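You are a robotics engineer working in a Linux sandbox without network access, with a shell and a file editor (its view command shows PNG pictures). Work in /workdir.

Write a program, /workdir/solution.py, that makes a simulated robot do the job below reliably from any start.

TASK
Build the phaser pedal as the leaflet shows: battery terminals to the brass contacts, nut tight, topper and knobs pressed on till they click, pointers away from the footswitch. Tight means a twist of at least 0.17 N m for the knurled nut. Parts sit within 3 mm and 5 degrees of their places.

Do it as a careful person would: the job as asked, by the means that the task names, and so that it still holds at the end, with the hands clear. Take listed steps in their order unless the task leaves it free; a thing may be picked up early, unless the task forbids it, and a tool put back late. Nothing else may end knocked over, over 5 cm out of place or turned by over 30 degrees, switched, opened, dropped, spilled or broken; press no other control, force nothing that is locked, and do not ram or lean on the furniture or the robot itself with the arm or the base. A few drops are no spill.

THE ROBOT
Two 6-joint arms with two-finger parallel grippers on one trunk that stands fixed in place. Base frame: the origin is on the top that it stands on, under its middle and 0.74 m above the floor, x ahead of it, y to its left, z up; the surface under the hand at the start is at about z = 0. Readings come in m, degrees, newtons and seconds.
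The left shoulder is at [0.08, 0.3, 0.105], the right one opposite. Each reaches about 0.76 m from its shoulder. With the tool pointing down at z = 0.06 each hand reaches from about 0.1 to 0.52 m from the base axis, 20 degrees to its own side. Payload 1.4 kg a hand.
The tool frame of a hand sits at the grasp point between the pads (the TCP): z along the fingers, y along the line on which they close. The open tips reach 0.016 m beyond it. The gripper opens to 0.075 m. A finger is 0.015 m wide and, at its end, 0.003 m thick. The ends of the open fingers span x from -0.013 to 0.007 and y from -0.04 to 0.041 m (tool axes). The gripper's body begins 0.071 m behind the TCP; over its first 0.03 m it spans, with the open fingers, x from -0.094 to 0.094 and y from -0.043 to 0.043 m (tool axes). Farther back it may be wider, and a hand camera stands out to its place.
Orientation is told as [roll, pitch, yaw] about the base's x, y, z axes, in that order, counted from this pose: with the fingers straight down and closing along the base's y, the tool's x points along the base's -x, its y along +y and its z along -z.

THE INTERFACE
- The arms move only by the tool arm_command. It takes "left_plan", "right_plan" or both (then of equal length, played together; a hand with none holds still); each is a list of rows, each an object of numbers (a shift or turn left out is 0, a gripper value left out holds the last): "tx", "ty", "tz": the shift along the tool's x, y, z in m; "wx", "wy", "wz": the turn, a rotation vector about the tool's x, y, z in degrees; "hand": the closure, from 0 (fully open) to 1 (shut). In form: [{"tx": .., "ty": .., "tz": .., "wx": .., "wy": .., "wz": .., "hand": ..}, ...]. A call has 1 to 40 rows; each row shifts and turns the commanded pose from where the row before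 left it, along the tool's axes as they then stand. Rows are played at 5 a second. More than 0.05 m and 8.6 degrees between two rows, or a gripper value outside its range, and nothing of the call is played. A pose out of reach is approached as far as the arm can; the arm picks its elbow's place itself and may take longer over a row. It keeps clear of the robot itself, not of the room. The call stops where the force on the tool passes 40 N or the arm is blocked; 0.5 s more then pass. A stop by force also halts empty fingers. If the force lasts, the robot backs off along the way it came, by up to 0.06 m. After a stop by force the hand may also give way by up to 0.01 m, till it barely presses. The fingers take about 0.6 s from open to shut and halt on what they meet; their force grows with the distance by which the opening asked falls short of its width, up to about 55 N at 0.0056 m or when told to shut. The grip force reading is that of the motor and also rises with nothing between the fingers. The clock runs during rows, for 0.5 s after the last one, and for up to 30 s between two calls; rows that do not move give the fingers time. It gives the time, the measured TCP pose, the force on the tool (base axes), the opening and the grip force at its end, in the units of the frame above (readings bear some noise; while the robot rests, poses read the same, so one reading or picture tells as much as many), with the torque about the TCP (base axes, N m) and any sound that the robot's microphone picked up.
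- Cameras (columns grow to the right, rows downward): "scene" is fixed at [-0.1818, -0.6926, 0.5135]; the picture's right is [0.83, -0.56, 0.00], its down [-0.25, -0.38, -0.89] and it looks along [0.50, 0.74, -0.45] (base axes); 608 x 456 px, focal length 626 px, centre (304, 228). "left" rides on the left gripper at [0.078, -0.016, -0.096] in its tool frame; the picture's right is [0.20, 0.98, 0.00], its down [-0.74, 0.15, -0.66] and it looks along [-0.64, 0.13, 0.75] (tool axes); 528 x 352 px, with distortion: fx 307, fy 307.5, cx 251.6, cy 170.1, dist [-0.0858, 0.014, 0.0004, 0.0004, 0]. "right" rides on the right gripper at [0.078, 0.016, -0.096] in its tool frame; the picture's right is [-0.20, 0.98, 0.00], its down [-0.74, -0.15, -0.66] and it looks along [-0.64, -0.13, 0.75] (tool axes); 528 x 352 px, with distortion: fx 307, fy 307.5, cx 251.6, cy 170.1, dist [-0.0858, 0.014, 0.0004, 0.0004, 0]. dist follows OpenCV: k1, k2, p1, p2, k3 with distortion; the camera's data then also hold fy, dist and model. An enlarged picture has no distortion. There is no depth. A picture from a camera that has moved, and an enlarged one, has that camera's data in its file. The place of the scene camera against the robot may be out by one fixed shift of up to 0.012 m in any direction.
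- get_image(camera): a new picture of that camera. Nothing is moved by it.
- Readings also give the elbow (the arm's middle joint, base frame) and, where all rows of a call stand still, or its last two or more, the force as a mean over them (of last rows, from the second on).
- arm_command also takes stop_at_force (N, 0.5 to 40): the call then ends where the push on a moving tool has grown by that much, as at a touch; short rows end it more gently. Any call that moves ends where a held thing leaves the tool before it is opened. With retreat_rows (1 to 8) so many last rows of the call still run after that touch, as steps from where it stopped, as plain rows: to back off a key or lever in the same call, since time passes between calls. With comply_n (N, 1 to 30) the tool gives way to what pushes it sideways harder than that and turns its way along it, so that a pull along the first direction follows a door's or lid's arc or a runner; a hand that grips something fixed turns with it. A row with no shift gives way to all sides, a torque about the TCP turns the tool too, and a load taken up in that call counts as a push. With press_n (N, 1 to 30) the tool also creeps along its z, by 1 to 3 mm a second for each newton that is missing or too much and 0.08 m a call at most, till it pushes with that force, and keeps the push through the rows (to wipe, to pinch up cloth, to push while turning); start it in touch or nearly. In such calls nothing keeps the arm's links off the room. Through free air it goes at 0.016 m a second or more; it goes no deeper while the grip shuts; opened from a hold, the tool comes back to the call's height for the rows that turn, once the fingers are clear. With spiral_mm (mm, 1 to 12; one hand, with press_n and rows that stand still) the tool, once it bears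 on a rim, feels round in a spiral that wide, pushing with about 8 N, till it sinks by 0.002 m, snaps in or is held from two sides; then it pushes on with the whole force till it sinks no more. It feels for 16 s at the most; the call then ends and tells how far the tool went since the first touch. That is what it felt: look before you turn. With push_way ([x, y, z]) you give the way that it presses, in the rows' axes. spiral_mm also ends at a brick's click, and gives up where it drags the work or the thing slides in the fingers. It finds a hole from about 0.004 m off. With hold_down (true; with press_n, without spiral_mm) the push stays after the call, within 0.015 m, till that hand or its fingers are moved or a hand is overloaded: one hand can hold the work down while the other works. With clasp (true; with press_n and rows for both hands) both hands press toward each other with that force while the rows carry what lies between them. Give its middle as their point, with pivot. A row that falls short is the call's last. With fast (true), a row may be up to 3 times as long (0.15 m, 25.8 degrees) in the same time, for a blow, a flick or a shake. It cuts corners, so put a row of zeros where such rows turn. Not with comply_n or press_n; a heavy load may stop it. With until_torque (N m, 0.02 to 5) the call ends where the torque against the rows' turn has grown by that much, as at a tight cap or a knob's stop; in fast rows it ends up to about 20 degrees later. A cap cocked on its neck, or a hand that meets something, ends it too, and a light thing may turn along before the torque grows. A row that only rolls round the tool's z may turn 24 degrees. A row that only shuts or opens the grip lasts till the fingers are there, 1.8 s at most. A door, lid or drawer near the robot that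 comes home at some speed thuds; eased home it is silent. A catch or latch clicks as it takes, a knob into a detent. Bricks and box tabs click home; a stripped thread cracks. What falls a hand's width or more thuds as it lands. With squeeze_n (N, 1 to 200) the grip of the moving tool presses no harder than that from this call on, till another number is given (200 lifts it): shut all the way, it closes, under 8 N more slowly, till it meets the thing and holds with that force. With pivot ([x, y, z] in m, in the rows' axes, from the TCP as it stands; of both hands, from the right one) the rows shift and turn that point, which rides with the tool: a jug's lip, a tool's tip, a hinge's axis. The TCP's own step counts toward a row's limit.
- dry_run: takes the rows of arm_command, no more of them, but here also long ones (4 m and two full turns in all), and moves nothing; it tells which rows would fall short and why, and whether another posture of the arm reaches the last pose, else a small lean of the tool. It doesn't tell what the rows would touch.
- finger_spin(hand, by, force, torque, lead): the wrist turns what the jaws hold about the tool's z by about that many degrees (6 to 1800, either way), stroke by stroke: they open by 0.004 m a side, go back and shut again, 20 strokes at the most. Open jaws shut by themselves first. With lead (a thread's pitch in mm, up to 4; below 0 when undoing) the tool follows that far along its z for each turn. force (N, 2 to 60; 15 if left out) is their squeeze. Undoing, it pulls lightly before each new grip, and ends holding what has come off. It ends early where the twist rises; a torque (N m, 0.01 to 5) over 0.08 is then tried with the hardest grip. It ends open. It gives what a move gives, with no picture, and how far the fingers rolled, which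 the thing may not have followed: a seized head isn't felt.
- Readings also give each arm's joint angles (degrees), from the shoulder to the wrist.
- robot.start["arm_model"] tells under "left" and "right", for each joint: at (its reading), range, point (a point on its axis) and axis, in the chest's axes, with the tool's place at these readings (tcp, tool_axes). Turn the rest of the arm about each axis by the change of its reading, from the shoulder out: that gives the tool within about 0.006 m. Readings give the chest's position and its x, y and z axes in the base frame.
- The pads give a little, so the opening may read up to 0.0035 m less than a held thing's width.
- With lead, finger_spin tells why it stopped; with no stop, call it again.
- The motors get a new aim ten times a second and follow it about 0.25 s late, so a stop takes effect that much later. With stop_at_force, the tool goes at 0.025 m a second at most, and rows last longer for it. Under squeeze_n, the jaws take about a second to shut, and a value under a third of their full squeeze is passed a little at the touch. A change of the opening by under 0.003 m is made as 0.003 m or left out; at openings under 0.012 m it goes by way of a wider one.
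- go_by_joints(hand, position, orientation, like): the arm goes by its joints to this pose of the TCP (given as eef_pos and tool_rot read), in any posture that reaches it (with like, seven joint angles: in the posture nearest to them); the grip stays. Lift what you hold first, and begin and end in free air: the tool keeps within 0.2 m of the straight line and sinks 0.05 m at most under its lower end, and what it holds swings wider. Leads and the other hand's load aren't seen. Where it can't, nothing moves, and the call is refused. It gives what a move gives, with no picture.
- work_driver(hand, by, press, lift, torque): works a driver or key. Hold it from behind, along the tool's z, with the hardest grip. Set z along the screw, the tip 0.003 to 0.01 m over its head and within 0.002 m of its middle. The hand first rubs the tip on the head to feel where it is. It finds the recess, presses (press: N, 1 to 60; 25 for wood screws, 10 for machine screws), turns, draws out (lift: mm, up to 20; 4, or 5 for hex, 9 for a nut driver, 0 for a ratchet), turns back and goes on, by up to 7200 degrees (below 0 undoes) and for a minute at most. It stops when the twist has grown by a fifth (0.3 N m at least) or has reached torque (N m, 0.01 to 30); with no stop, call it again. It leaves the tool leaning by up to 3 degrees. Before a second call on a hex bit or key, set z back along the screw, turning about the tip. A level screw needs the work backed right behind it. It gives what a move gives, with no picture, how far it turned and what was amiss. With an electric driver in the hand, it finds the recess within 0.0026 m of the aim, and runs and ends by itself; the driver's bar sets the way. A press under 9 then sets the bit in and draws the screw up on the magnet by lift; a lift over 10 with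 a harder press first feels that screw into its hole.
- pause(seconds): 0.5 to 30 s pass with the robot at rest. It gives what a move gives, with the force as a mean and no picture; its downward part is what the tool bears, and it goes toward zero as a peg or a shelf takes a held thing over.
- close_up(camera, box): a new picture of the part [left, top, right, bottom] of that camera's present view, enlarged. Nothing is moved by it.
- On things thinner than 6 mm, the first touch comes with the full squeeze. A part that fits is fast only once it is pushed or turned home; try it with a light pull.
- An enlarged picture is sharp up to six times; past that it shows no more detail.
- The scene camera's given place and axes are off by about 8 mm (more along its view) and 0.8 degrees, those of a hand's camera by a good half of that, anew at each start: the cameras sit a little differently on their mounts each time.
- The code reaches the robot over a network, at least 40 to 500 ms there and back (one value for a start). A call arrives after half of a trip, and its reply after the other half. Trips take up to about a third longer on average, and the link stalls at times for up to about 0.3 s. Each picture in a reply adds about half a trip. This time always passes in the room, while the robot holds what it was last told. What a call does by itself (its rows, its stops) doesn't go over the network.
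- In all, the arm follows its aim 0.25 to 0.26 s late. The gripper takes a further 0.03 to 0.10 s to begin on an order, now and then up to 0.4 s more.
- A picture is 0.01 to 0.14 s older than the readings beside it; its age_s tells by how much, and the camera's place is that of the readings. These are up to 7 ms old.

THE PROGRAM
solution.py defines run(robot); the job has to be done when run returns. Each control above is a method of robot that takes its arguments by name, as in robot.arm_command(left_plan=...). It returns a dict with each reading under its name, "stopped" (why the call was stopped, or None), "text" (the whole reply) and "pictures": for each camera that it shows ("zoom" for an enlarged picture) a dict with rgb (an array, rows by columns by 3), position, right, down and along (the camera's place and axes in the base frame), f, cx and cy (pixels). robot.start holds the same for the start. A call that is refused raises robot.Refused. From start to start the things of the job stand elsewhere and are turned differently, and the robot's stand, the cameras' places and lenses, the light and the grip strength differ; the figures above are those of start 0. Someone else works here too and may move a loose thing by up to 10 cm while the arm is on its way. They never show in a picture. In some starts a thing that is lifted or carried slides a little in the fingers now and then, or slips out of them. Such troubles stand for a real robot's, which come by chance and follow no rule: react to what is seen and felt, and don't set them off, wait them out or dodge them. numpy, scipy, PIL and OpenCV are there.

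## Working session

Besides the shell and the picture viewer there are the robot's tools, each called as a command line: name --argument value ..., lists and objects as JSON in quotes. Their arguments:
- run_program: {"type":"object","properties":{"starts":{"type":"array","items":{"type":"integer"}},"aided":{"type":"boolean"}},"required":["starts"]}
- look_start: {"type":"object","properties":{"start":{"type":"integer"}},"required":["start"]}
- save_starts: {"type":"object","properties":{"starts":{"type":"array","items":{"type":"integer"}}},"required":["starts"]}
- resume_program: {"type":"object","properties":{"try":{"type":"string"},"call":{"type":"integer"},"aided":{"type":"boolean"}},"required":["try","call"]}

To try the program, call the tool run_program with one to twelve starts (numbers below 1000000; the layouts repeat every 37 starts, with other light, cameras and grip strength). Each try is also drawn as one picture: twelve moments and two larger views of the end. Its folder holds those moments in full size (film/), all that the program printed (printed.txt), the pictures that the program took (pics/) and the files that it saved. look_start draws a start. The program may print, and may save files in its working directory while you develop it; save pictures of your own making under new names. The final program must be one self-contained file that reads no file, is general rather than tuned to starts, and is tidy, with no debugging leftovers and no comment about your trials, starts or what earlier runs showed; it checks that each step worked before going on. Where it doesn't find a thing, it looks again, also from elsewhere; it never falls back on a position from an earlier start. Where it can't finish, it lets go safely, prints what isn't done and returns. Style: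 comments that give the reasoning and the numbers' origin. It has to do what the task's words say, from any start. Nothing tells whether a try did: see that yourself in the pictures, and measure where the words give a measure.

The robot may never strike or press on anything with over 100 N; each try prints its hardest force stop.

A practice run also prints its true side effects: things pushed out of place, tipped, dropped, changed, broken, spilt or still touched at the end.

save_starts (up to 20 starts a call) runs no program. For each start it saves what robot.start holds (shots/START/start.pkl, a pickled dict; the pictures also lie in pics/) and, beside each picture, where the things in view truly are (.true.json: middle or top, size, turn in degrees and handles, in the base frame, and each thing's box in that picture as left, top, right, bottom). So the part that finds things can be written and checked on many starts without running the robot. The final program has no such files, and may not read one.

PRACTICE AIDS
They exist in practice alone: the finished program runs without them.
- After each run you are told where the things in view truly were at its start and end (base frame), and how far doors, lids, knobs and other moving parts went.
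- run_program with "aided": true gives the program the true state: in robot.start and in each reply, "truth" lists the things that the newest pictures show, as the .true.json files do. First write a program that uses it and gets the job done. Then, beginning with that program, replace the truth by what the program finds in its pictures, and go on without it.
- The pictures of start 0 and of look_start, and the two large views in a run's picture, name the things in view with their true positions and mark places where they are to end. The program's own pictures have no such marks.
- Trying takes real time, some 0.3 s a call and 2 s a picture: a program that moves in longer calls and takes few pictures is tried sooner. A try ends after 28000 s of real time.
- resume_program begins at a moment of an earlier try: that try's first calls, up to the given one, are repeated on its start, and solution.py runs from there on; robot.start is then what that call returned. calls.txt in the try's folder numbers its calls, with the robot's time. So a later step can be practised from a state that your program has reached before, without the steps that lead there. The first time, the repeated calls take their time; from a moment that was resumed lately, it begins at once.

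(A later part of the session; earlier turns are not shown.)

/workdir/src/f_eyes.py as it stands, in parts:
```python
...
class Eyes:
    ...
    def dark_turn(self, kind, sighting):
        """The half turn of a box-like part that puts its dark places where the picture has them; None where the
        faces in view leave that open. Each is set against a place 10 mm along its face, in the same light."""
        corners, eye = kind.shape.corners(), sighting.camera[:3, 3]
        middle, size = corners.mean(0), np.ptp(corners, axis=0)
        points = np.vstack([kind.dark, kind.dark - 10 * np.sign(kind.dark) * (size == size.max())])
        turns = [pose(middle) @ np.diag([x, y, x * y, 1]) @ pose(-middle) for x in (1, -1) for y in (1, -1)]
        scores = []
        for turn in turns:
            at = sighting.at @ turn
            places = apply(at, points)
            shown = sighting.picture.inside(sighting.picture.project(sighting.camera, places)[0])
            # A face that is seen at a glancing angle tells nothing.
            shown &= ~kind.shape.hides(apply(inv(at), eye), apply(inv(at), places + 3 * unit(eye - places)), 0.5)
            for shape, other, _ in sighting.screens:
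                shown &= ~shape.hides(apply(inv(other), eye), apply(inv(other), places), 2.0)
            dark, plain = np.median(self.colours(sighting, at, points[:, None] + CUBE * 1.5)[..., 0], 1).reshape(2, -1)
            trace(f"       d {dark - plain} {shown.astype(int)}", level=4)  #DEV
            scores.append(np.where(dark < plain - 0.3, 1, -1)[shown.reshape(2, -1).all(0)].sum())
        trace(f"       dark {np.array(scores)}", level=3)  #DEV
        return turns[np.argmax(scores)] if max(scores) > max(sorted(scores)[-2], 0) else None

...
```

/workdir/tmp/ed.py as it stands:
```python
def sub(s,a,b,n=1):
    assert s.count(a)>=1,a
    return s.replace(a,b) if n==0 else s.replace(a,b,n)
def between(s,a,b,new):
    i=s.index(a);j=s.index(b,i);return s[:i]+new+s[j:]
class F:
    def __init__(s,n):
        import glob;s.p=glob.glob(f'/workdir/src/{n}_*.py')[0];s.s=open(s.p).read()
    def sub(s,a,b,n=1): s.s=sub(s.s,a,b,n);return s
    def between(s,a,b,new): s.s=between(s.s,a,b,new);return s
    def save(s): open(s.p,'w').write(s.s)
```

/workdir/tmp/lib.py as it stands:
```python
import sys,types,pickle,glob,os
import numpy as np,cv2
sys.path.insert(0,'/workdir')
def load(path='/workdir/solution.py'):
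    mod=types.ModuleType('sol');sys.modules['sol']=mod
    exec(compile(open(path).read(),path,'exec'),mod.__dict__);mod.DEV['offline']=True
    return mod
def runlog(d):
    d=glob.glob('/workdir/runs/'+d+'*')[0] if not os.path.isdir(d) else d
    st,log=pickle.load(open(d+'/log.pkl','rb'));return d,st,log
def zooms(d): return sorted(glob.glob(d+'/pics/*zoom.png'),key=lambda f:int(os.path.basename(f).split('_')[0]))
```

```bash
cd /workdir; cat src/d_parts.py; cat tmp/ov.py tmp/fal.py
```

```text
from a_geom import *


# ---------------------------------------------------------------------------------------------
# The kit. Sizes are measured from enlarged pictures of the parts. Each part's origin is the
# middle of its underside; x runs from the footswitch to the knobs and y to the left of that.
# ---------------------------------------------------------------------------------------------

PLATE = 5.5                                     # the base plate's top, on which jacks, battery and shell stand
JACK_SEATS = [(28.0, -14.2), (28.0, 14.2)]
BATTERY_SEAT = (-19.0, 0.0)
STANDOFFS, STANDOFF_TOP, PIN_TOP = (3.0, 60.0), 25.6, 32.5
BOARD_X = 31.5
FOOTSWITCH_X, BUSHING_TOP, PLUNGER_TOP = -49.0, 57.3, 66.0
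POTS = [(19.0, 0.0), (46.0, -14.0), (46.0, 14.0)]      # MIX, DEPTH, SPEED
SHAFT_TOP = 59.6
SHELL_HEIGHT, NUT_WIDTH = 42.0, 24.0
TOPPER_FOOT, KNOB_FOOT = 57.9, 48.9             # where these sit once they have clicked


def add_pocket(shape, x, y, half_x, half_y, top, wall=2.06, bevel=1.12):
    outer = [rect(x - half_x, x + half_x, y - half_y, y + half_y, z) for z in (PLATE, top)]
    inner = [rect(x - half_x + wall, x + half_x - wall, y - half_y + wall, y + half_y - wall, z)
             for z in (PLATE, top - bevel)]
    for outline, weight in zip(outer + inner, (0.7, 1, 0.5, 1)):
        shape.loop(outline, weight)
    for k in range(4):
        shape.solid(*[outline[[k, (k + 1) % 4]] for outline in outer + inner])


def base_shape():
    shape = Shape()
    shape.box(-74.8, 74.8, -31.8, 31.8, 0, PLATE, (0.3, 0, 1))
    for x, y in JACK_SEATS:
        add_pocket(shape, x, y, 10.33, 11.34, 10.47)
    add_pocket(shape, *BATTERY_SEAT, 15.53, 25.58, 11.44)
    for side in (-1, 1):
        x = BATTERY_SEAT[0] + side * 6.53
        shape.box(x - 3, x + 3, -24.9, -23.9, 11, 17.4, (0, 1, 1))
        for y in (-22.5, 22.5):
            x = side * 65.5
            shape.box(x - 3.07, x + 3.07, y - 3.07, y + 3.07, PLATE, 19.4)
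            shape.prism(rect(x - 3.07, x + 3.07, y - 3.07, y + 3.07, 19.4),
                        rect(x - 1.1, x + 1.1, y - 1.1, y + 1.1, 21.5), (0, 0.5, 0.5))
    for x in STANDOFFS:
        shape.prism(ring(x, 0, PLATE, 4.18, 6), ring(x, 0, 24.3, 4.18, 6))
        shape.solid(ring(x, 0, 24.3, 4.18, 6), ring(x, 0, STANDOFF_TOP, 3.3, 6))
        shape.post(x, 0, STANDOFF_TOP, PIN_TOP - 1.5, 1.83, (0, 1, 0))
    x = FOOTSWITCH_X
    shape.box(x - 8.27, x + 8.27, -8.67, 8.67, PLATE, 42.5)
    shape.post(x, 0, 42.5, 55.4, 5.97, (1, 1, 0.5))
    shape.solid(ring(x, 0, 55.4, 5.97), ring(x, 0, BUSHING_TOP, 4.9))
    shape.post(x, 0, BUSHING_TOP, 64.1, 4.0, (0.5, 1, 0.5))
    shape.prism(ring(x, 0, 64.1, 4.0), ring(x, 0, 65.4, 3.03), (0, 0, 1))
    return shape


def jack_shape():
    shape, nose = Shape(), Shape()
    shape.box(-8, 8, -9, 9, 0, 19.5)
    nose.post(0, 0, 0, 8.7, 5)
    nose.loop(ring(0, 0, 8.7, 3))
    return shape.add(nose, pose((0, -9, 10.2), roll=90))


def battery_shape():
    shape = Shape()
    shape.box(-12.8, 12.8, -21.1, 22.5, 0, 16.3)
    shape.loop([[-12.8, -11.4, 0], [-12.8, -11.4, 16.3], [12.8, -11.4, 16.3], [12.8, -11.4, 0]], closed=False)
    return shape


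def board_shape():
    shape = Shape()
    shape.box(-34, 34, -23, 23, 0, 1.6, (0.5, 0, 1))
    for x in STANDOFFS:
        shape.loop(ring(x - BOARD_X, 0, 1.6, 2.69, 16))
    for x, y in POTS:
        x -= BOARD_X
        shape.post(x, y, 1.6, 9.8, 7.8)
        shape.prism(ring(x, y, 9.8, 7.8), ring(x, y, 11.2, 6.83), (0, 0, 0.7))
        shape.post(x, y, 11.2, 22.3, 4.23)
        shape.post(x, y, 22.3, 33, 3, (0.5, 1, 0.5))
        shape.prism(ring(x, y, 33, 3), ring(x, y, 34, 2), (0, 0, 0.7))
    shape.box(-27.1, -9.3, 12.1, 19.9, 1.6, 5.6)
    return shape


def shell_shape():
    shape = Shape()
    shape.box(-72, 72, -29.1, 29.1, 0, SHELL_HEIGHT)
    shape.loop(ring(FOOTSWITCH_X, 0, SHELL_HEIGHT, 6.57))
    for x, y in POTS:
        shape.loop(ring(x, y, SHELL_HEIGHT, 4.96))
    for y in (-29.1, 29.1):
        shape.loop([[21.6, y, 0], [21.6, y, 17.3], [34.3, y, 17.3], [34.3, y, 0]], closed=False)
    return shape


def nut_shape():
    shape = Shape()
    shape.prism(ring(0, 0, 0, 12.63, 12), ring(0, 0, 9, 12.63, 12), (1, 0.3, 1))
    for z in (0, 9):
        shape.loop(ring(0, 0, z, 6.38))
    return shape


def topper_shape():
    shape = Shape()
    shape.post(0, 0, 0, 12, 10)
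    shape.solid(ring(0, 0, 12, 10), ring(0, 0, 13.5, 6))
    shape.loop(ring(0, 0, 0, 4.3))
    return shape


def knob_shape():
    shape = Shape()
    shape.post(0, 0, 0, 16, 8)
    shape.prism(ring(0, 0, 16, 8), ring(0, 0, 17, 7), (0, 0, 0.7))
    shape.loop(rect(0.85, 7.5, -1, 1, 17.1), 2)
    shape.loop(ring(0, 0, 0, 3.3))
    return shape


def gripper_shape(opening):
    return shaped_gripper(round(float(opening), 1))


@lru_cache(maxsize=16)
def shaped_gripper(opening):
    """The two fingers, which flare away from the camera, and the body behind them (tool axes)."""
    levels = [rect(-3.4, 7.6, -0.45, 1.54, 16), rect(-27.6, 8.0, 0.37, 6.42, -12.9),
              rect(-45.4, 9.4, 1.0, 14.76, -35), rect(-59.8, 9.5, 1.48, 21.29, -52)]
    finger, shape = Shape(), Shape()
    for k in range(3):
        finger.prism(levels[k], levels[k + 1], (k == 0, 1, 0))
    finger.solid(levels[3], rect(-94, 12, 1.5, 26, -71))
    for side in (-1, 1):
        shape.add(finger, np.diag([1, side, 1, 1]) @ pose((0, opening / 2, 0)))
    shape.solid(rect(-94, 20, -43, 43, -71), rect(-94, 20, -43, 43, -160))
    return shape


def bracket_shape():
    """The rest of the gripper's body, on the camera's side, where it hides nothing from that camera."""
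    shape = Shape()
    shape.box(20, 100, -43, 43, -160, -71)
    return shape


@dataclass(eq=False)
class Kind:
    """What is known beforehand of one kind of part."""
    shape: Shape
    colour: tuple           # log red/green, log blue/green and log green, as Picture.log has them; one or more
    mark: tuple             # a point at which that colour shows
    patch: float            # about how wide the colour is there
    dark: tuple = ()        # points that are darker than the rest of their face; they tell how it is turned
    period: float = 360     # the turn after which it looks the same; 0 where it is round
    pointer: int = 0        # 1 where it has a light pointer, -1 where a dark one
    stands: tuple = (6.0, 3.0)      # the height of its underside, give or take: on its tray or else on the table
    holds: tuple = ()       # where the fingertips go, and its width there; the last is for use after a fall
    turns: tuple = (0, 180)     # the headings with which a hand can hold it
    pinches: tuple = ()     # heading, middle and width of each line along which it can be pinched to be shifted
    tilts: tuple = ()       # by about how much it may lean after a fall
    squeeze: float = 25.0   # newtons
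    entry: float = 0.0      # how far above its seat it first meets the pedal
    rest: float = 0.0       # how far above its seat it stops under a light push
    snaps: bool = False


ANY_WAY = range(-165, 181, 15)
BASE = Kind(base_shape(), (-0.26, 0.46, 4.3), (FOOTSWITCH_X, 0, 25), 18, stands=(1.5, 0.3))
JACK = Kind(jack_shape(), (0.07, -0.09, 4.15), (0, 0, 15), 16, tilts=(0, 30, 60, 90),
            holds=(((0, 0, 8), 16),), turns=(-90, 90), entry=5.0,
            pinches=((90, (0, 0, 9.8), 16), (0, (0, -4.35, 10.2), 26.7)))
# Footswitch and standoff leave the fingers no room by the battery's middle, so it is held by its black cap.
BATTERY = Kind(battery_shape(), (0.39, -0.84, 4.9), (0, 5, 10), 26, tilts=(0, 25, 55, 90),
               dark=((0, -16, 16.3), (-12.8, -16, 8), (12.8, -16, 8)),
               holds=(((0, -16.5, 7.3), 25.6),), turns=(-90,), squeeze=40, entry=6.0,
               pinches=((90, (0, 0.7, 8.2), 25.6), (0, (0, -0.4, 8.2), 45.8)))
# The board's green looks warmer where it faces the tray. Off its rails, its edges lie too low for the fingers, and it
# is held by the bushings of two pots.
BOARD = Kind(board_shape(), ((-0.34, -0.43, 4.6), (-0.12, -0.47, 4.5)), (0, 0, 1.6), 46, stands=(15.0, 7.5),
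             tilts=(0, 20, 50, 100, 120, 180), holds=(((15, 0, -5), 46), ((14.5, 0, 14.5), 36.5)),
             entry=PIN_TOP - STANDOFF_TOP, pinches=((0, (14.5, 0, 0.8), 46), (90, (0, 0, 0.8), 68)))
SHELL = Kind(shell_shape(), (0.32, 0.47, 4.25), (0, 0, 36), 80, tilts=(0, 15, 35),
             dark=tuple((x, y, SHELL_HEIGHT) for x, y in POTS + [(FOOTSWITCH_X, 0)]),
             holds=(((0, 0, 16), 58.2),), entry=23.0, pinches=((0, (0, 0, 21), 58.2),))
NUT = Kind(nut_shape(), (0.30, -0.68, 4.3), (0, 0, 7), 22, period=30, tilts=(0, 25, 55, 90),
           holds=(((0, 0, 1.8), NUT_WIDTH),), turns=ANY_WAY, squeeze=50, entry=19.0, rest=6.4,
           pinches=tuple((turn, (0, 0, 4.5), NUT_WIDTH) for turn in range(15, 180, 30)))
ROUND = dict(period=0, tilts=(0, 25, 60, 90, 120, 155, 180), turns=ANY_WAY, squeeze=50, snaps=True)
TOPPER = Kind(topper_shape(), (0.24, -1.15, 5.05), (0, 0, 12), 18, holds=(((0, 0, 3), 20),), entry=9.0, rest=1.3,
              pinches=tuple((turn, (0, 0, 6), 20) for turn in range(0, 180, 10)), **ROUND)
KNOB = dict(shape=knob_shape(), mark=(0, 0, 17), patch=14, holds=(((0, 0, 4.5), 16),), entry=10.8, rest=1.0,
            pinches=tuple((turn, (0, 0, 8), 16) for turn in range(0, 180, 10)), **ROUND)
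BLACK_KNOB = Kind(colour=(0.07, -0.10, 4.05), pointer=1, **KNOB)
CREAM_KNOB = Kind(colour=(0.12, -0.22, 5.15), pointer=-1, **KNOB)
RED_KNOB = Kind(colour=(0.98, -0.15, 4.15), pointer=1, **KNOB)
"""ov.py RUN pics(comma) [cols] [width]: overlays of the fits"""
from lib import *
d,st,log=runlog(sys.argv[1]);Z=zooms(d);ims=[];cols=int(sys.argv[3]) if len(sys.argv)>3 else 3;W=int(sys.argv[4]) if len(sys.argv)>4 else 528
first=min(e[3]['zoom']['number'] for e in log if e[0]=='call' and e[1]=='close_up');n=sum(1 for e in log if e[0]=='call' and e[1]=='close_up');Z=Z[-n:]
for k in map(int,sys.argv[2].split(',')):
    im=cv2.imread(Z[k-first]);sc=W/im.shape[1];im=cv2.resize(im,(W,int(W*2/3)),interpolation=cv2.INTER_CUBIC);im=np.clip(255*(im/255.)**0.7,0,255).astype('u1')
    fits={}
    for e in log:
        if e[0]=='fit' and e[1]==k: fits[e[2].split(str(k))[0]]=e
    if not os.environ.get('BARE'):
      for j,e in enumerate(fits.values()):
        for u in (e[5]+.5)*sc-.5: cv2.circle(im,tuple(np.round(u*4).astype(int)),3,(0,0,255) if 'FAILED' in e[2] else [(0,255,0),(255,255,0),(255,0,255)][j%3],-1,cv2.LINE_AA,2)
    im=im[::-1,::-1].copy();cv2.putText(im,str(k),(5,18),0,0.55,(0,255,255),1);ims.append(im)
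while len(ims)%cols: ims.append(ims[0]*0)
cv2.imwrite('/workdir/tmp/a.png',np.vstack([np.hstack(ims[i:i+cols]) for i in range(0,len(ims),cols)]))
"""fal.py RUN CK THING pics LEVEL: the fallen search on recorded pictures"""
from lib import *
import time
S=load();d,st,log=runlog(sys.argv[1]);Z=zooms(d);S.DEV['level']=int(sys.argv[5])
class R: start=st
job=S.restore(S.Recorder(type('R',(),dict(start=st,Refused=KeyError))),f'{d}/ck{sys.argv[2]}.pkl')
th=[t for t in job.parts if sys.argv[3] in t.name][0];want=list(map(int,sys.argv[4].split(',')));ims=[]
n=0
for e in log:
    if e[0]!='call': continue
    n+=1
    if n<=int(sys.argv[2]): continue
    if e[1]=='arm_command':
        for a in job.arms:
            if a.side+'_plan' in e[2]: a.take(e[3])
    if e[1]=='close_up' and e[3]['zoom']['number'] in want:
        k=e[3]['zoom']['number'];arm=job.arms[e[2]['camera']=='right']
        p=S.Picture(dict(e[3]['zoom'],rgb=cv2.imread(Z[k-1])[...,::-1]),arm.camera);t=time.time()
        sp=job.eyes.blobs(p,th,np.ptp(th.kind.shape.corners(),axis=0).max()/2);print(k,'f',round(p.f),'spots',[s[:2].round() for s in sp])
        im=p.rgb[...,::-1].copy()
        if sp:
            g=job.eyes.fallen_guesses(p,th,sp[0])
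            for b in g[:1]:
                print('  ',f'{b.rough:.2f}/{b.match:.2f}',b.at[:3,3],f't{S.tilt_of(b.at):.0f} y{S.yaw_of(b.at):.0f}',f'{time.time()-t:.1f}s')
                for u in b.outline(3).pixels: cv2.circle(im,tuple(np.round(u).astype(int)),1,(0,255,0),-1)
        ims.append(cv2.resize(im,(480,320))[::-1,::-1])
while len(ims)%3: ims.append(ims[0]*0)
cv2.imwrite('a.png',np.vstack([np.hstack(ims[i:i+3]) for i in range(0,len(ims),3)]))
```

```bash
cd /workdir; grep -n "TROUBLE\|CHECKPOINT\|found\| done" runs/036_start79/trace.txt | tail -20; tail -60 runs/036_start79/trace.txt | cut -c1-170; ls runs/036_start79 | head -30
```

```text
2:  3   3.0    found circuit board l2 0.47/0.80 at [249.65 203.68  14.04] 5.0
3:  4   3.0    found battery l3 0.59/0.81 at [342.2 244.3   5.8] 5.6
4:  5   3.0    found first jack l4 0.50/0.74 at [222.16 277.88   5.27] 5.7
5:  6   3.0    found second jack l5 0.51/0.76 at [277.36 282.66   5.08] 5.7
7:  9  11.4    found base l7 0.49/0.75 at [256.66 -36.47   1.51] -0.4
17: 14  18.8    found shell r10 0.43/0.69 at [ 282.71 -152.86    9.96] 4.2
18: 15  18.8    found nut r11 0.53/0.82 at [ 231.96 -214.51    5.86] 4.1
19: 16  18.8    found topper r12 0.62/0.85 at [ 263.84 -256.17    7.61] 3.8
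20: 17  18.8    found black knob r13 0.52/0.76 at [ 351.8  -206.24    6.12] 3.8
21: 18  18.8    found red knob r14 0.55/0.80 at [ 324.24 -252.04    6.74] 4.1
22: 19  18.8    found cream knob r15 0.50/0.75 at [ 290.64 -209.93    7.31] 3.8
81: 48  53.6 CHECKPOINT in first jack at call 48
88: 53  58.2  done first jack [ 0.32 -0.05  0.25 -0.56 -0.52  0.43]
89: 53  58.2 CHECKPOINT done first jack at call 53
139: 82  92.8 CHECKPOINT in second jack at call 82
146: 87  97.4  done second jack [ 0.6   0.53  0.23  0.42 -0.68 -0.04]
147: 87  97.4 CHECKPOINT done second jack at call 87
174:109 119.4   TROUBLE DROP battery
175:109 119.4 CHECKPOINT trouble at call 109
313:175 251.5 CHECKPOINT missing at call 175
160 222.5    see base r90 0.45/0.72 s13 len 1276 d[-2.74 -2.13  1.18  0.08  0.31  0.22]
160 222.5    see shell r90 0.54/0.83 s11 len 544 d[ 0.15  0.5  -0.76 -0.13  0.19 -0.15]
160 222.5    see nut r90 0.52/0.79 s2 len 149 d[-0.21  0.16  0.46 -0.03 -0.02  0.16]
160 222.5    see topper r90 0.52/0.83 s1 len 100 d[-0.24  0.26  0.39 -0.01 -0.    0.04]
160 222.5    see black knob r90 0.41/0.76 s1 len 134 d[ 0.02  0.1  -0.25  0.04  0.05  0.04]
160 222.5    see red knob r90 0.41/0.81 s2 len 140 d[ 0.18 -0.25 -0.17 -0.   -0.    0.08]
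160 222.5      rival cream knob 0.72 s3 -> 0.73 s2 len 145 d[-0.16 -0.27 -0.04 -0.03  0.03 -5.82]
160 222.5    see cream knob r90 0.45/0.72 s3 len 145 d[ 0.24 -0.11 -0.4  -0.02  0.03 -0.48]
162 225.6    fingers right 0.74 s7 [ 5.29 -1.9  -4.83 -0.04  0.26  0.4 ]
162 225.6    see base r91 0.44/0.76 s3 len 1230 d[-0.63  1.76  1.15  0.36 -0.05  0.11]
162 225.6    see shell r91 0.57/0.84 s10 len 532 d[ 0.28 -0.09  0.06 -0.32  0.02  0.06]
162 225.6    see nut r91 0.50/0.74 s0 len 142 d[ 0.02 -0.02  0.1  -0.01  0.02 -0.11]
162 225.6    see topper r91 0.52/0.85 s5 len 100 d[ 0.5   0.01 -0.7   0.05  0.02  0.05]
162 225.6      rival black knob 0.69 s0 -> 0.63 s4 len 129 d[ 0.08  0.19 -0.02  0.01  0.04  7.74]
162 225.6    see black knob r91 0.38/0.69 s0 len 128 d[0.02 0.01 0.05 0.01 0.   0.06]
162 225.6    see red knob r91 0.37/0.75 s4 len 137 d[ 0.17  0.02 -0.38  0.05 -0.01 -0.18]
162 225.6      rival cream knob 0.68 s0 -> 0.72 s0 len 135 d[ 0.02 -0.05 -0.02  0.03  0.03  1.35]
162 225.6    see cream knob r91 0.34/0.68 s0 len 134 d[ 0.01 -0.   -0.03  0.04  0.03  0.15]
164 228.1    fingers right 0.74 s5 [ 5.36 -1.98 -4.72 -0.05  0.2   0.38]
164 228.1    see base r92 0.44/0.75 s10 len 1558 d[-0.47  1.59  1.84  0.4   0.18  0.15]
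164 228.1      rival circuit board 0.70 s3 -> 0.70 s11 len 557 d[-0.65 -1.56  2.03  0.32 -0.05 -0.71]
164 228.1    see circuit board r92 0.44/0.70 s3 len 565 d[ 0.41 -0.15  0.53  0.14  0.02 -0.12]
164 228.1    see shell r92 0.50/0.76 s3 len 595 d[-0.17  0.    0.14 -0.05 -0.1  -0.07]
164 228.1    see nut r92 0.52/0.76 s1 len 118 d[ 0.16 -0.01 -0.26  0.05 -0.   -0.07]
164 228.1    see topper r92 0.57/0.83 s2 len 61 d[-0.24  0.    0.19 -0.01  0.01 -0.02]
164 228.1      rival black knob 0.71 s3 -> 0.76 s0 len 64 d[-1.69  0.78  0.02 -0.   -0.03  1.15]
164 228.1    see black knob r92 0.37/0.71 s3 len 71 d[ 0.   -0.03 -0.3   0.02  0.07  0.24]
164 228.1    see red knob r92 0.42/0.79 s1 len 146 d[ 0.05  0.01  0.08 -0.01 -0.   -0.22]
164 228.1      rival cream knob 0.64 s1 -> 0.00 s7 len 0 d[-4.87 12.71 -0.01  0.   -0.   -0.13]
164 228.1    see cream knob r92 0.33/0.64 s1 len 80 d[-0.07  0.01  0.14 -0.   -0.02  0.07]
168 237.5    fingers right 0.79 s5 [ 5.44 -1.99 -4.71 -0.05  0.17  0.38]
168 237.5      rival base 0.71 s4 -> 0.71 s3 len 1182 d[ 0.84 -0.69 -1.38 -0.1  -0.19 -0.2 ]
168 237.5    see base r95 0.46/0.71 s4 len 1182 d[ 0.85 -0.66 -1.43 -0.13 -0.2  -0.2 ]
168 237.5    see shell r95 0.60/0.86 s10 len 383 d[-0.14 -0.   -0.91  0.28  0.06 -0.09]
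168 237.5    see black knob r95 0.44/0.79 s0 len 155 d[ 0.03 -0.04  0.09 -0.02  0.05  0.18]
168 237.5    see red knob r95 0.47/0.79 s3 len 166 d[ 0.25  0.03 -0.33  0.04  0.06  0.09]
168 237.5    see cream knob r95 0.51/0.82 s2 len 115 d[ 0.14 -0.   -0.11  0.07  0.02  0.45]
171 244.8    fingers right 0.77 s5 [ 5.4  -2.09 -4.71 -0.08  0.18  0.35]
171 244.8    see shell r97 0.51/0.79 s20 len 535 d[-2.25 -1.13 -2.55 -0.82  0.64 -0.08]
171 244.8    see nut r97 0.53/0.78 s1 len 173 d[-0.07  0.11 -0.12  0.04 -0.03 -0.04]
171 244.8    see topper r97 0.56/0.83 s1 len 105 d[ 0.04  0.09 -0.32  0.09  0.01 -0.05]
171 244.8    see black knob r97 0.43/0.82 s2 len 144 d[ 0.01  0.23 -0.06  0.04 -0.01  0.02]
171 244.8    see red knob r97 0.41/0.80 s3 len 148 d[ 0.01 -0.13 -0.17  0.06  0.05  0.02]
171 244.8    see cream knob r97 0.47/0.75 s2 len 155 d[-0.16  0.01  0.09 -0.05  0.07 -0.28]
173 247.2    fingers right 0.77 s5 [ 5.44 -2.11 -4.63 -0.09  0.14  0.35]
173 247.2    see shell r98 0.59/0.83 s10 len 592 d[-0.84 -0.82  0.   -0.51  0.15  0.32]
173 247.2    see topper r98 0.62/0.85 s6 len 55 d[ 0.25  0.67 -0.62  0.01 -0.01  0.25]
173 247.2    see black knob r98 0.45/0.77 s1 len 152 d[ 0.02  0.18 -0.01  0.05 -0.07  0.1 ]
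173 247.2    see red knob r98 0.46/0.78 s1 len 153 d[ 0.09  0.04 -0.08 -0.05  0.04 -0.3 ]
173 247.2    see cream knob r98 0.51/0.77 s6 len 160 d[ 0.05  0.21 -0.02 -0.05 -0.02 -0.24]
175 251.5    fingers right 0.77 s4 [ 5.48 -2.14 -4.6  -0.09  0.12  0.34]
175 251.5      rival base 0.72 s2 -> 0.71 s3 len 1171 d[-0.22  0.6   1.23  0.39  0.2   0.16]
175 251.5    see base r99 0.44/0.72 s2 len 1171 d[-0.24  0.61  1.21  0.29  0.16  0.05]
175 251.5      rival circuit board 0.67 s15 -> 0.67 s1 len 394 d[-0.33  4.5   0.26  0.06 -0.06 -0.19]
175 251.5    see circuit board r99 0.34/0.67 s15 len 397 d[ 0.62 -0.27  2.28  0.42 -0.13 -0.12]
175 251.5    see shell r99 0.58/0.82 s23 len 673 d[ 0.31  0.2  -0.05 -0.23  0.23  0.1 ]
175 251.5    see nut r99 0.54/0.75 s9 len 171 d[ 0.03  0.55 -0.77  0.06  0.08 -0.01]
175 251.5    see black knob r99 0.45/0.74 s2 len 154 d[-0.01  0.04  0.18  0.    0.05  0.13]
175 251.5    see cream knob r99 0.51/0.77 s11 len 154 d[ 0.06  0.26 -0.16 -0.02  0.02 -0.16]
175 251.5 CHECKPOINT missing at call 175
calls.txt
ck109.pkl
ck175.pkl
ck48.pkl
ck53.pkl
ck82.pkl
ck87.pkl
film
film.png
log.pkl
pics
printed.txt
solution.py
trace.txt
```

```bash
cd /workdir/tmp; sed -n 174,215p ../runs/036_start79/trace.txt | cut -c1-150 | grep -v "see \|rival"; python3 - <<'E'
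from lib import *
d,st,log=runlog('036_start79')
n=0
for e in log:
    if e[0]=='call':
        n+=1
        if n>109 and n<140 and e[1]=='close_up': print(n,e[3]['zoom']['number'],e[2])
E
```

```text
109 119.4   TROUBLE DROP battery
109 119.4 CHECKPOINT trouble at call 109
111 122.0    dry every row is in reach
112 122.0    dry every row is in reach
113 122.0    dry every row is in reach
115 126.3    fingers left 0.82 s19 [-1.98 -0.11 -2.65  0.48  0.14  0.16]
118 133.1    fingers left 0.79 s10 [-1.92 -0.16 -2.67  0.5   0.12  0.12]
121 142.3    fingers left 0.80 s15 [-1.89 -0.11 -2.73  0.51  0.14  0.14]
124 149.5    fingers left 0.81 s18 [-1.91 -0.17 -2.68  0.48  0.14  0.13]
127 155.7    fingers left 0.77 s17 [-1.95 -0.16 -2.7   0.48  0.16  0.13]
129 158.9    fingers left 0.82 s23 [-1.89 -0.18 -2.75  0.48  0.15  0.13]
132 164.8    fingers left 0.82 s17 [-1.85 -0.15 -2.78  0.5   0.15  0.14]
135 171.5    fingers left 0.80 s7 [-1.82 -0.17 -2.76  0.5   0.13  0.12]
138 177.0    fingers left 0.78 s10 [-1.74 -0.18 -2.7   0.5   0.08  0.11]
141 182.9    fingers left 0.80 s14 [-1.72 -0.19 -2.7   0.5   0.07  0.11]
115 62 {'camera': 'left', 'box': [0, 0, 528, 352]}
116 63 {'camera': 'left', 'box': [139, 0, 329, 127]}
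118 64 {'camera': 'left', 'box': [0, 0, 528, 352]}
119 65 {'camera': 'left', 'box': [195, 0, 378, 122]}
121 66 {'camera': 'left', 'box': [0, 0, 528, 352]}
122 67 {'camera': 'left', 'box': [121, 13, 292, 127]}
124 68 {'camera': 'left', 'box': [0, 0, 528, 352]}
125 69 {'camera': 'left', 'box': [201, 115, 320, 195]}
127 70 {'camera': 'left', 'box': [0, 0, 528, 352]}
129 71 {'camera': 'left', 'box': [0, 0, 528, 352]}
130 72 {'camera': 'left', 'box': [219, 70, 358, 162]}
132 73 {'camera': 'left', 'box': [0, 0, 528, 352]}
133 74 {'camera': 'left', 'box': [174, 110, 296, 192]}
135 75 {'camera': 'left', 'box': [0, 0, 528, 352]}
136 76 {'camera': 'left', 'box': [223, 150, 335, 225]}
138 77 {'camera': 'left', 'box': [0, 0, 528, 352]}
139 78 {'camera': 'left', 'box': [398, 115, 528, 202]}
```

```bash
cd /workdir/tmp; python3 fal.py 036_start79 109 battery 63,65,67,69,72,74 3 | cut -c1-150 | awk '/spots/{n=0} {if(n++<16)print}'
```

```text
63 f 814 spots [array([297., 246.])]
109   0.0        colour [0.6  0.62 0.68] [ 0.44 -0.97  4.83]
109   0.0        dark [-1 -1  0 -2]
109   0.0      fallen battery 0.50/0.75 223 0.96 False [296.26 243.71   4.67] t1 y-2
109   0.0        colour [0.57 0.59 0.68] [ 0.44 -0.98  4.83]
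109   0.0        dark [-2  0 -1 -1]
109   0.0      fallen battery 0.49/0.74 252 0.97 False [296.25 245.45   4.84] t2 y179
109   0.0        colour [0.59 0.62 0.67] [ 0.44 -0.98  4.83]
109   0.0        dark [-1 -1  0 -2]
109   0.0      fallen battery 0.39/0.57 223 0.96 False [293.36 243.73   6.47] t18 y-2
109   0.0        colour [0.61 0.64 0.68] [ 0.44 -0.97  4.83]
109   0.0        dark [0 0 0 0]
109   0.0      fallen battery 0.40/0.65 183 1.00 False [288.17 253.11  25.7 ] t61 y93
109   0.0        colour [0.58 0.61 0.66] [ 0.44 -0.98  4.82]
109   0.0        dark [-1  0  0 -1]
109   0.0      fallen battery 0.29/0.55 216 1.00 False [294.28 252.89  29.78] t95 y113
65 f 844 spots [array([297., 244.])]
109   0.0        colour [0.89 0.91 0.93] [ 0.42 -0.81  4.83]
109   0.0        dark [-1  0  0 -1]
109   0.0      fallen battery 0.52/0.71 202 0.97 False [295.69 243.64   5.51] t1 y178
109   0.0        colour [0.87 0.89 0.91] [ 0.42 -0.78  4.84]
109   0.0        dark [-1  0  0 -1]
109   0.0      fallen battery 0.51/0.70 202 0.97 False [295.67 242.27   5.47] t1 y-2
109   0.0        colour [0.89 0.91 0.92] [ 0.43 -0.8   4.83]
109   0.0        dark [-1  0  0  1]
109   0.0      fallen battery 0.44/0.63 238 0.93 True [293.31 242.9    8.46] t21 y-2
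109   0.0        colour [0.89 0.91 0.94] [ 0.42 -0.81  4.83]
109   0.0        dark [ 1  0  0 -1]
109   0.0      fallen battery 0.43/0.59 236 0.90 True [295.27 242.35  19.02] t59 y-4
109   0.0        colour [0.86 0.88 0.92] [ 0.42 -0.79  4.84]
109   0.0        dark [ 1  0  0 -1]
109   0.0      fallen battery 0.46/0.62 238 0.93 True [292.93 242.87   8.61] t22 y-2
67 f 905 spots [array([295., 252.]), array([294., 235.])]
109   0.0        colour [0.62 0.66 0.71] [ 0.45 -0.96  4.81]
109   0.0        dark [-1  0  0 -1]
109   0.0      fallen battery 0.51/0.73 254 0.98 False [295.42 243.82   5.57] t1 y-2
109   0.0        colour [0.66 0.71 0.83] [ 0.45 -0.9   4.82]
109   0.0        dark [-2 -1 -1 -2]
109   0.0      fallen battery 0.38/0.47 256 1.00 False [301.21 250.4   18.5 ] t29 y-2
109   0.0        colour [0.65 0.69 0.77] [ 0.44 -0.95  4.82]
109   0.0        dark [-1 -1 -1 -1]
109   0.0      fallen battery 0.32/0.58 229 1.00 False [299.71 259.52  29.44] t90 y-123
109   0.0        colour [0.65 0.68 0.74] [ 0.44 -0.95  4.81]
109   0.0        dark [-1 -1 -1 -1]
109   0.0      fallen battery 0.29/0.47 177 1.00 False [299.44 246.71  24.26] t90 y-1
109   0.0        colour [0.64 0.66 0.7 ] [ 0.45 -0.97  4.81]
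109   0.0        dark [-1  0  0 -1]
109   0.0      fallen battery 0.43/0.57 254 1.00 False [295.71 246.11  27.13] t57 y-1
69 f 1352 spots [array([296., 244.])]
109   0.0        colour [0.89 0.9  0.93] [ 0.43 -0.87  4.86]
109   0.0        dark [-1 -1  0 -2]
109   0.0      fallen battery 0.52/0.73 209 0.83 False [296.52 242.23   3.06] t1 y-2
109   0.0        colour [0.89 0.9  0.92] [ 0.43 -0.88  4.86]
109   0.0        dark [-2  0 -1 -1]
109   0.0      fallen battery 0.50/0.71 210 0.84 False [296.97 243.72   2.56] t1 y178
109   0.0        colour [0.88 0.9  0.92] [ 0.44 -0.88  4.87]
109   0.0        dark [-1 -1  0 -2]
109   0.0      fallen battery 0.35/0.55 207 0.83 False [295.59 240.77   6.54] t15 y-3
109   0.0        colour [0.89 0.92 0.95] [ 0.43 -0.82  4.85]
109   0.0        dark [-1 -1 -1 -2]
109   0.0      fallen battery 0.32/0.52 210 0.85 False [299.48 241.77  16.23] t84 y-1
109   0.0        colour [0.88 0.9  0.92] [ 0.43 -0.88  4.87]
109   0.0        dark [-2 -1 -1 -1]
109   0.0      fallen battery 0.33/0.47 210 0.84 False [299.54 242.23  11.95] t59 y177
72 f 1146 spots [array([297., 245.])]
109   0.0        colour [0.91 0.91 0.93] [ 0.43 -0.87  4.84]
109   0.0        dark [-1 -1  0 -2]
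109   0.0      fallen battery 0.50/0.74 230 0.91 False [295.36 242.02   5.83] t1 y-2
109   0.0        colour [0.91 0.91 0.92] [ 0.43 -0.88  4.83]
109   0.0        dark [-2  0 -1 -1]
109   0.0      fallen battery 0.48/0.70 234 0.92 False [296.05 243.46   4.88] t3 y177
109   0.0        colour [0.91 0.91 0.92] [ 0.43 -0.87  4.83]
109   0.0        dark [0 0 0 0]
109   0.0      fallen battery 0.30/0.47 132 1.00 False [285.27 232.28  18.58] t58 y98
109   0.0        colour [0.9  0.91 0.92] [ 0.43 -0.88  4.83]
109   0.0        dark [0 0 0 0]
109   0.0      fallen battery 0.32/0.56 159 1.00 False [283.11 232.51  19.71] t62 y-80
109   0.0        colour [0.91 0.92 0.92] [ 0.43 -0.87  4.84]
109   0.0        dark [-1  0  0 -1]
109   0.0      fallen battery 0.29/0.37 238 0.95 False [302.23 243.11   6.95] t20 y177
74 f 1317 spots [array([294., 246.])]
109   0.0        colour [0.71 0.73 0.77] [ 0.44 -0.91  4.86]
109   0.0        dark [-1 -1  0 -2]
109   0.0      fallen battery 0.51/0.77 240 0.96 False [295.28 243.11   4.51] t1 y-2
109   0.0        colour [0.7  0.71 0.75] [ 0.44 -0.95  4.89]
109   0.0        dark [-2  0 -1 -1]
109   0.0      fallen battery 0.49/0.75 240 0.96 False [295.81 244.42   3.95] t1 y178
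109   0.0        colour [0.71 0.72 0.75] [ 0.44 -0.95  4.88]
109   0.0        dark [-2 -1 -1 -2]
109   0.0      fallen battery 0.34/0.49 238 0.95 False [299.62 243.3   11.86] t59 y-2
109   0.0        colour [0.71 0.73 0.77] [ 0.44 -0.93  4.84]
109   0.0        dark [-1 -1  0 -2]
109   0.0      fallen battery 0.36/0.59 242 0.97 False [296.92 243.19   4.84] t14 y-2
109   0.0        colour [0.7  0.72 0.76] [ 0.44 -0.95  4.89]
109   0.0        dark [-2  0 -1 -1]
109   0.0      fallen battery 0.35/0.58 242 0.97 False [297.05 244.58   4.71] t14 y178
```

View /workdir/tmp/a.png

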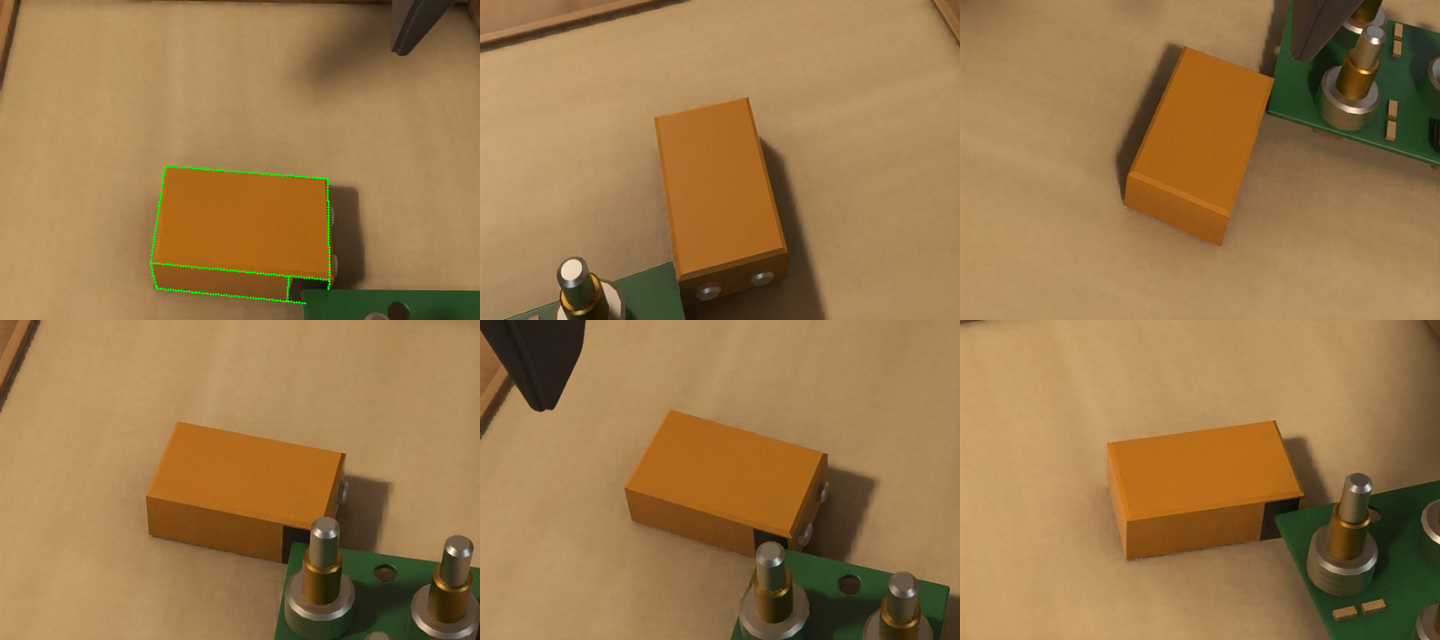

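```bash
cd /workdir/tmp; python3 - <<'E'
from ed import *
F('f').sub("if max(scores) > max(sorted(scores)[-2], 0) else None","if max(scores) > max(sorted(scores)[-2], -1) else None").save()
E
grep -n "TROUBLE\|found \| done\|shift\|set down\|grip \|gripped\|leant\|held" ../runs/036_start120/trace.txt | cut -c1-200 | sed -n 12,100p
```

```text
31: 22  24.2   grip first jack -90 0 14
46: 31  36.4   gripped first jack: opening 15.3
48: 32  36.4   held first jack: [-1.52  0.26 -0.22 -0.22 -0.44 -0.45]
50: 36  41.3   TROUBLE DROP first jack
77: 68  94.4    found fallen first jack l45 0.37/0.76 at [270.   225.26  34.57] t55 y95.4
81: 71  94.4   shift first jack by left w16 leans 25 -30 landing 0
89: 74 109.3   TROUBLE the first jack or its neighbour is no longer where it was
94: 77 109.3   shift first jack by left w16 leans 20 -35 landing 0
104: 81 112.4   TROUBLE the first jack is no longer where it was
125:102 141.8    found fallen first jack l62 0.41/0.60 at [298.04 239.74  15.47] t98 y-170.3
130:106 141.8   shift first jack by left w16 leans 3 5 landing 100
136:110 159.6   TROUBLE the first jack is no longer where it was
156:129 194.7    found fallen first jack l76 0.37/0.69 at [139.13 154.52   0.43] t2 y-160.8
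164:136 194.7   shift first jack by left w26.7 leans 2 0 landing 0
174:142 210.2   TROUBLE the first jack is no longer where it was
186:150 217.0    found fallen first jack l81 0.36/0.74 at [179.35 213.3   -0.04] t1 y-160.5
194:157 217.0   shift first jack by left w26.7 leans 1 0 landing 0
207:166 232.5   gripped first jack: opening 25.7
209:167 232.5   held first jack: [-1.37  0.5  -1.05  0.5  -0.22 -0.07]
213:170 232.5   set down first jack at [249.31 231.99   6.11] t1 y-75 lean 0
222:184 252.3    found fallen first jack l89 0.43/0.80 at [246.93 233.83   5.61] t1 y-75.0
226:187 252.3   shift first jack by left w16 leans 1 0 landing 0
239:196 265.7   gripped first jack: opening 15.6
241:197 265.7   held first jack: [-1.24 -0.18 -1.25  0.07  0.48  0.37]
243:198 265.7   set down first jack at [245.03 230.8    5.75] t0 y7 lean 0
253:212 285.0    found fallen first jack l97 0.47/0.77 at [242.59 232.11   3.99] t0 y8.0
255:213 285.0   grip first jack -90 0 14
273:222 299.8   gripped first jack: opening 15.3
276:223 299.8   held first jack: [-2.01  0.54 -1.22 -0.71 -0.66 -0.69]
318:247 320.4  done first jack [ 0.49  0.33 -0.18 -0.32 -0.74  0.06]
319:247 320.4 CHECKPOINT done first jack at call 247
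323:250 320.4   shift second jack by left w26.7 leans 0 0 landing 0
324:251 323.1       arm_command  F[-0.6  0.6  0.1] M[0.01 0.01 0.02] w74.9 None | right hand out of reach, approached as far as the arm can: row 5 (row 5: the arm would meet the other arm; short by 0.
325:251 323.1   TROUBLE the right hand was held up on its way
330:254 323.1   shift second jack by left w26.7 leans 0 0 landing 0
332:255 324.5   TROUBLE the right hand was held up on its way
337:258 324.5   shift second jack by left w26.7 leans 0 0 landing 0
339:259 325.9   TROUBLE the right hand was held up on its way
344:262 325.9   shift second jack by left w26.7 leans 0 0 landing 0
346:263 327.2   TROUBLE the right hand was held up on its way
351:266 327.2   shift second jack by left w26.7 leans 0 0 landing 0
353:267 328.5   TROUBLE the right hand was held up on its way
358:270 328.5   shift second jack by left w26.7 leans 0 0 landing 0
360:271 329.8   TROUBLE the right hand was held up on its way
```

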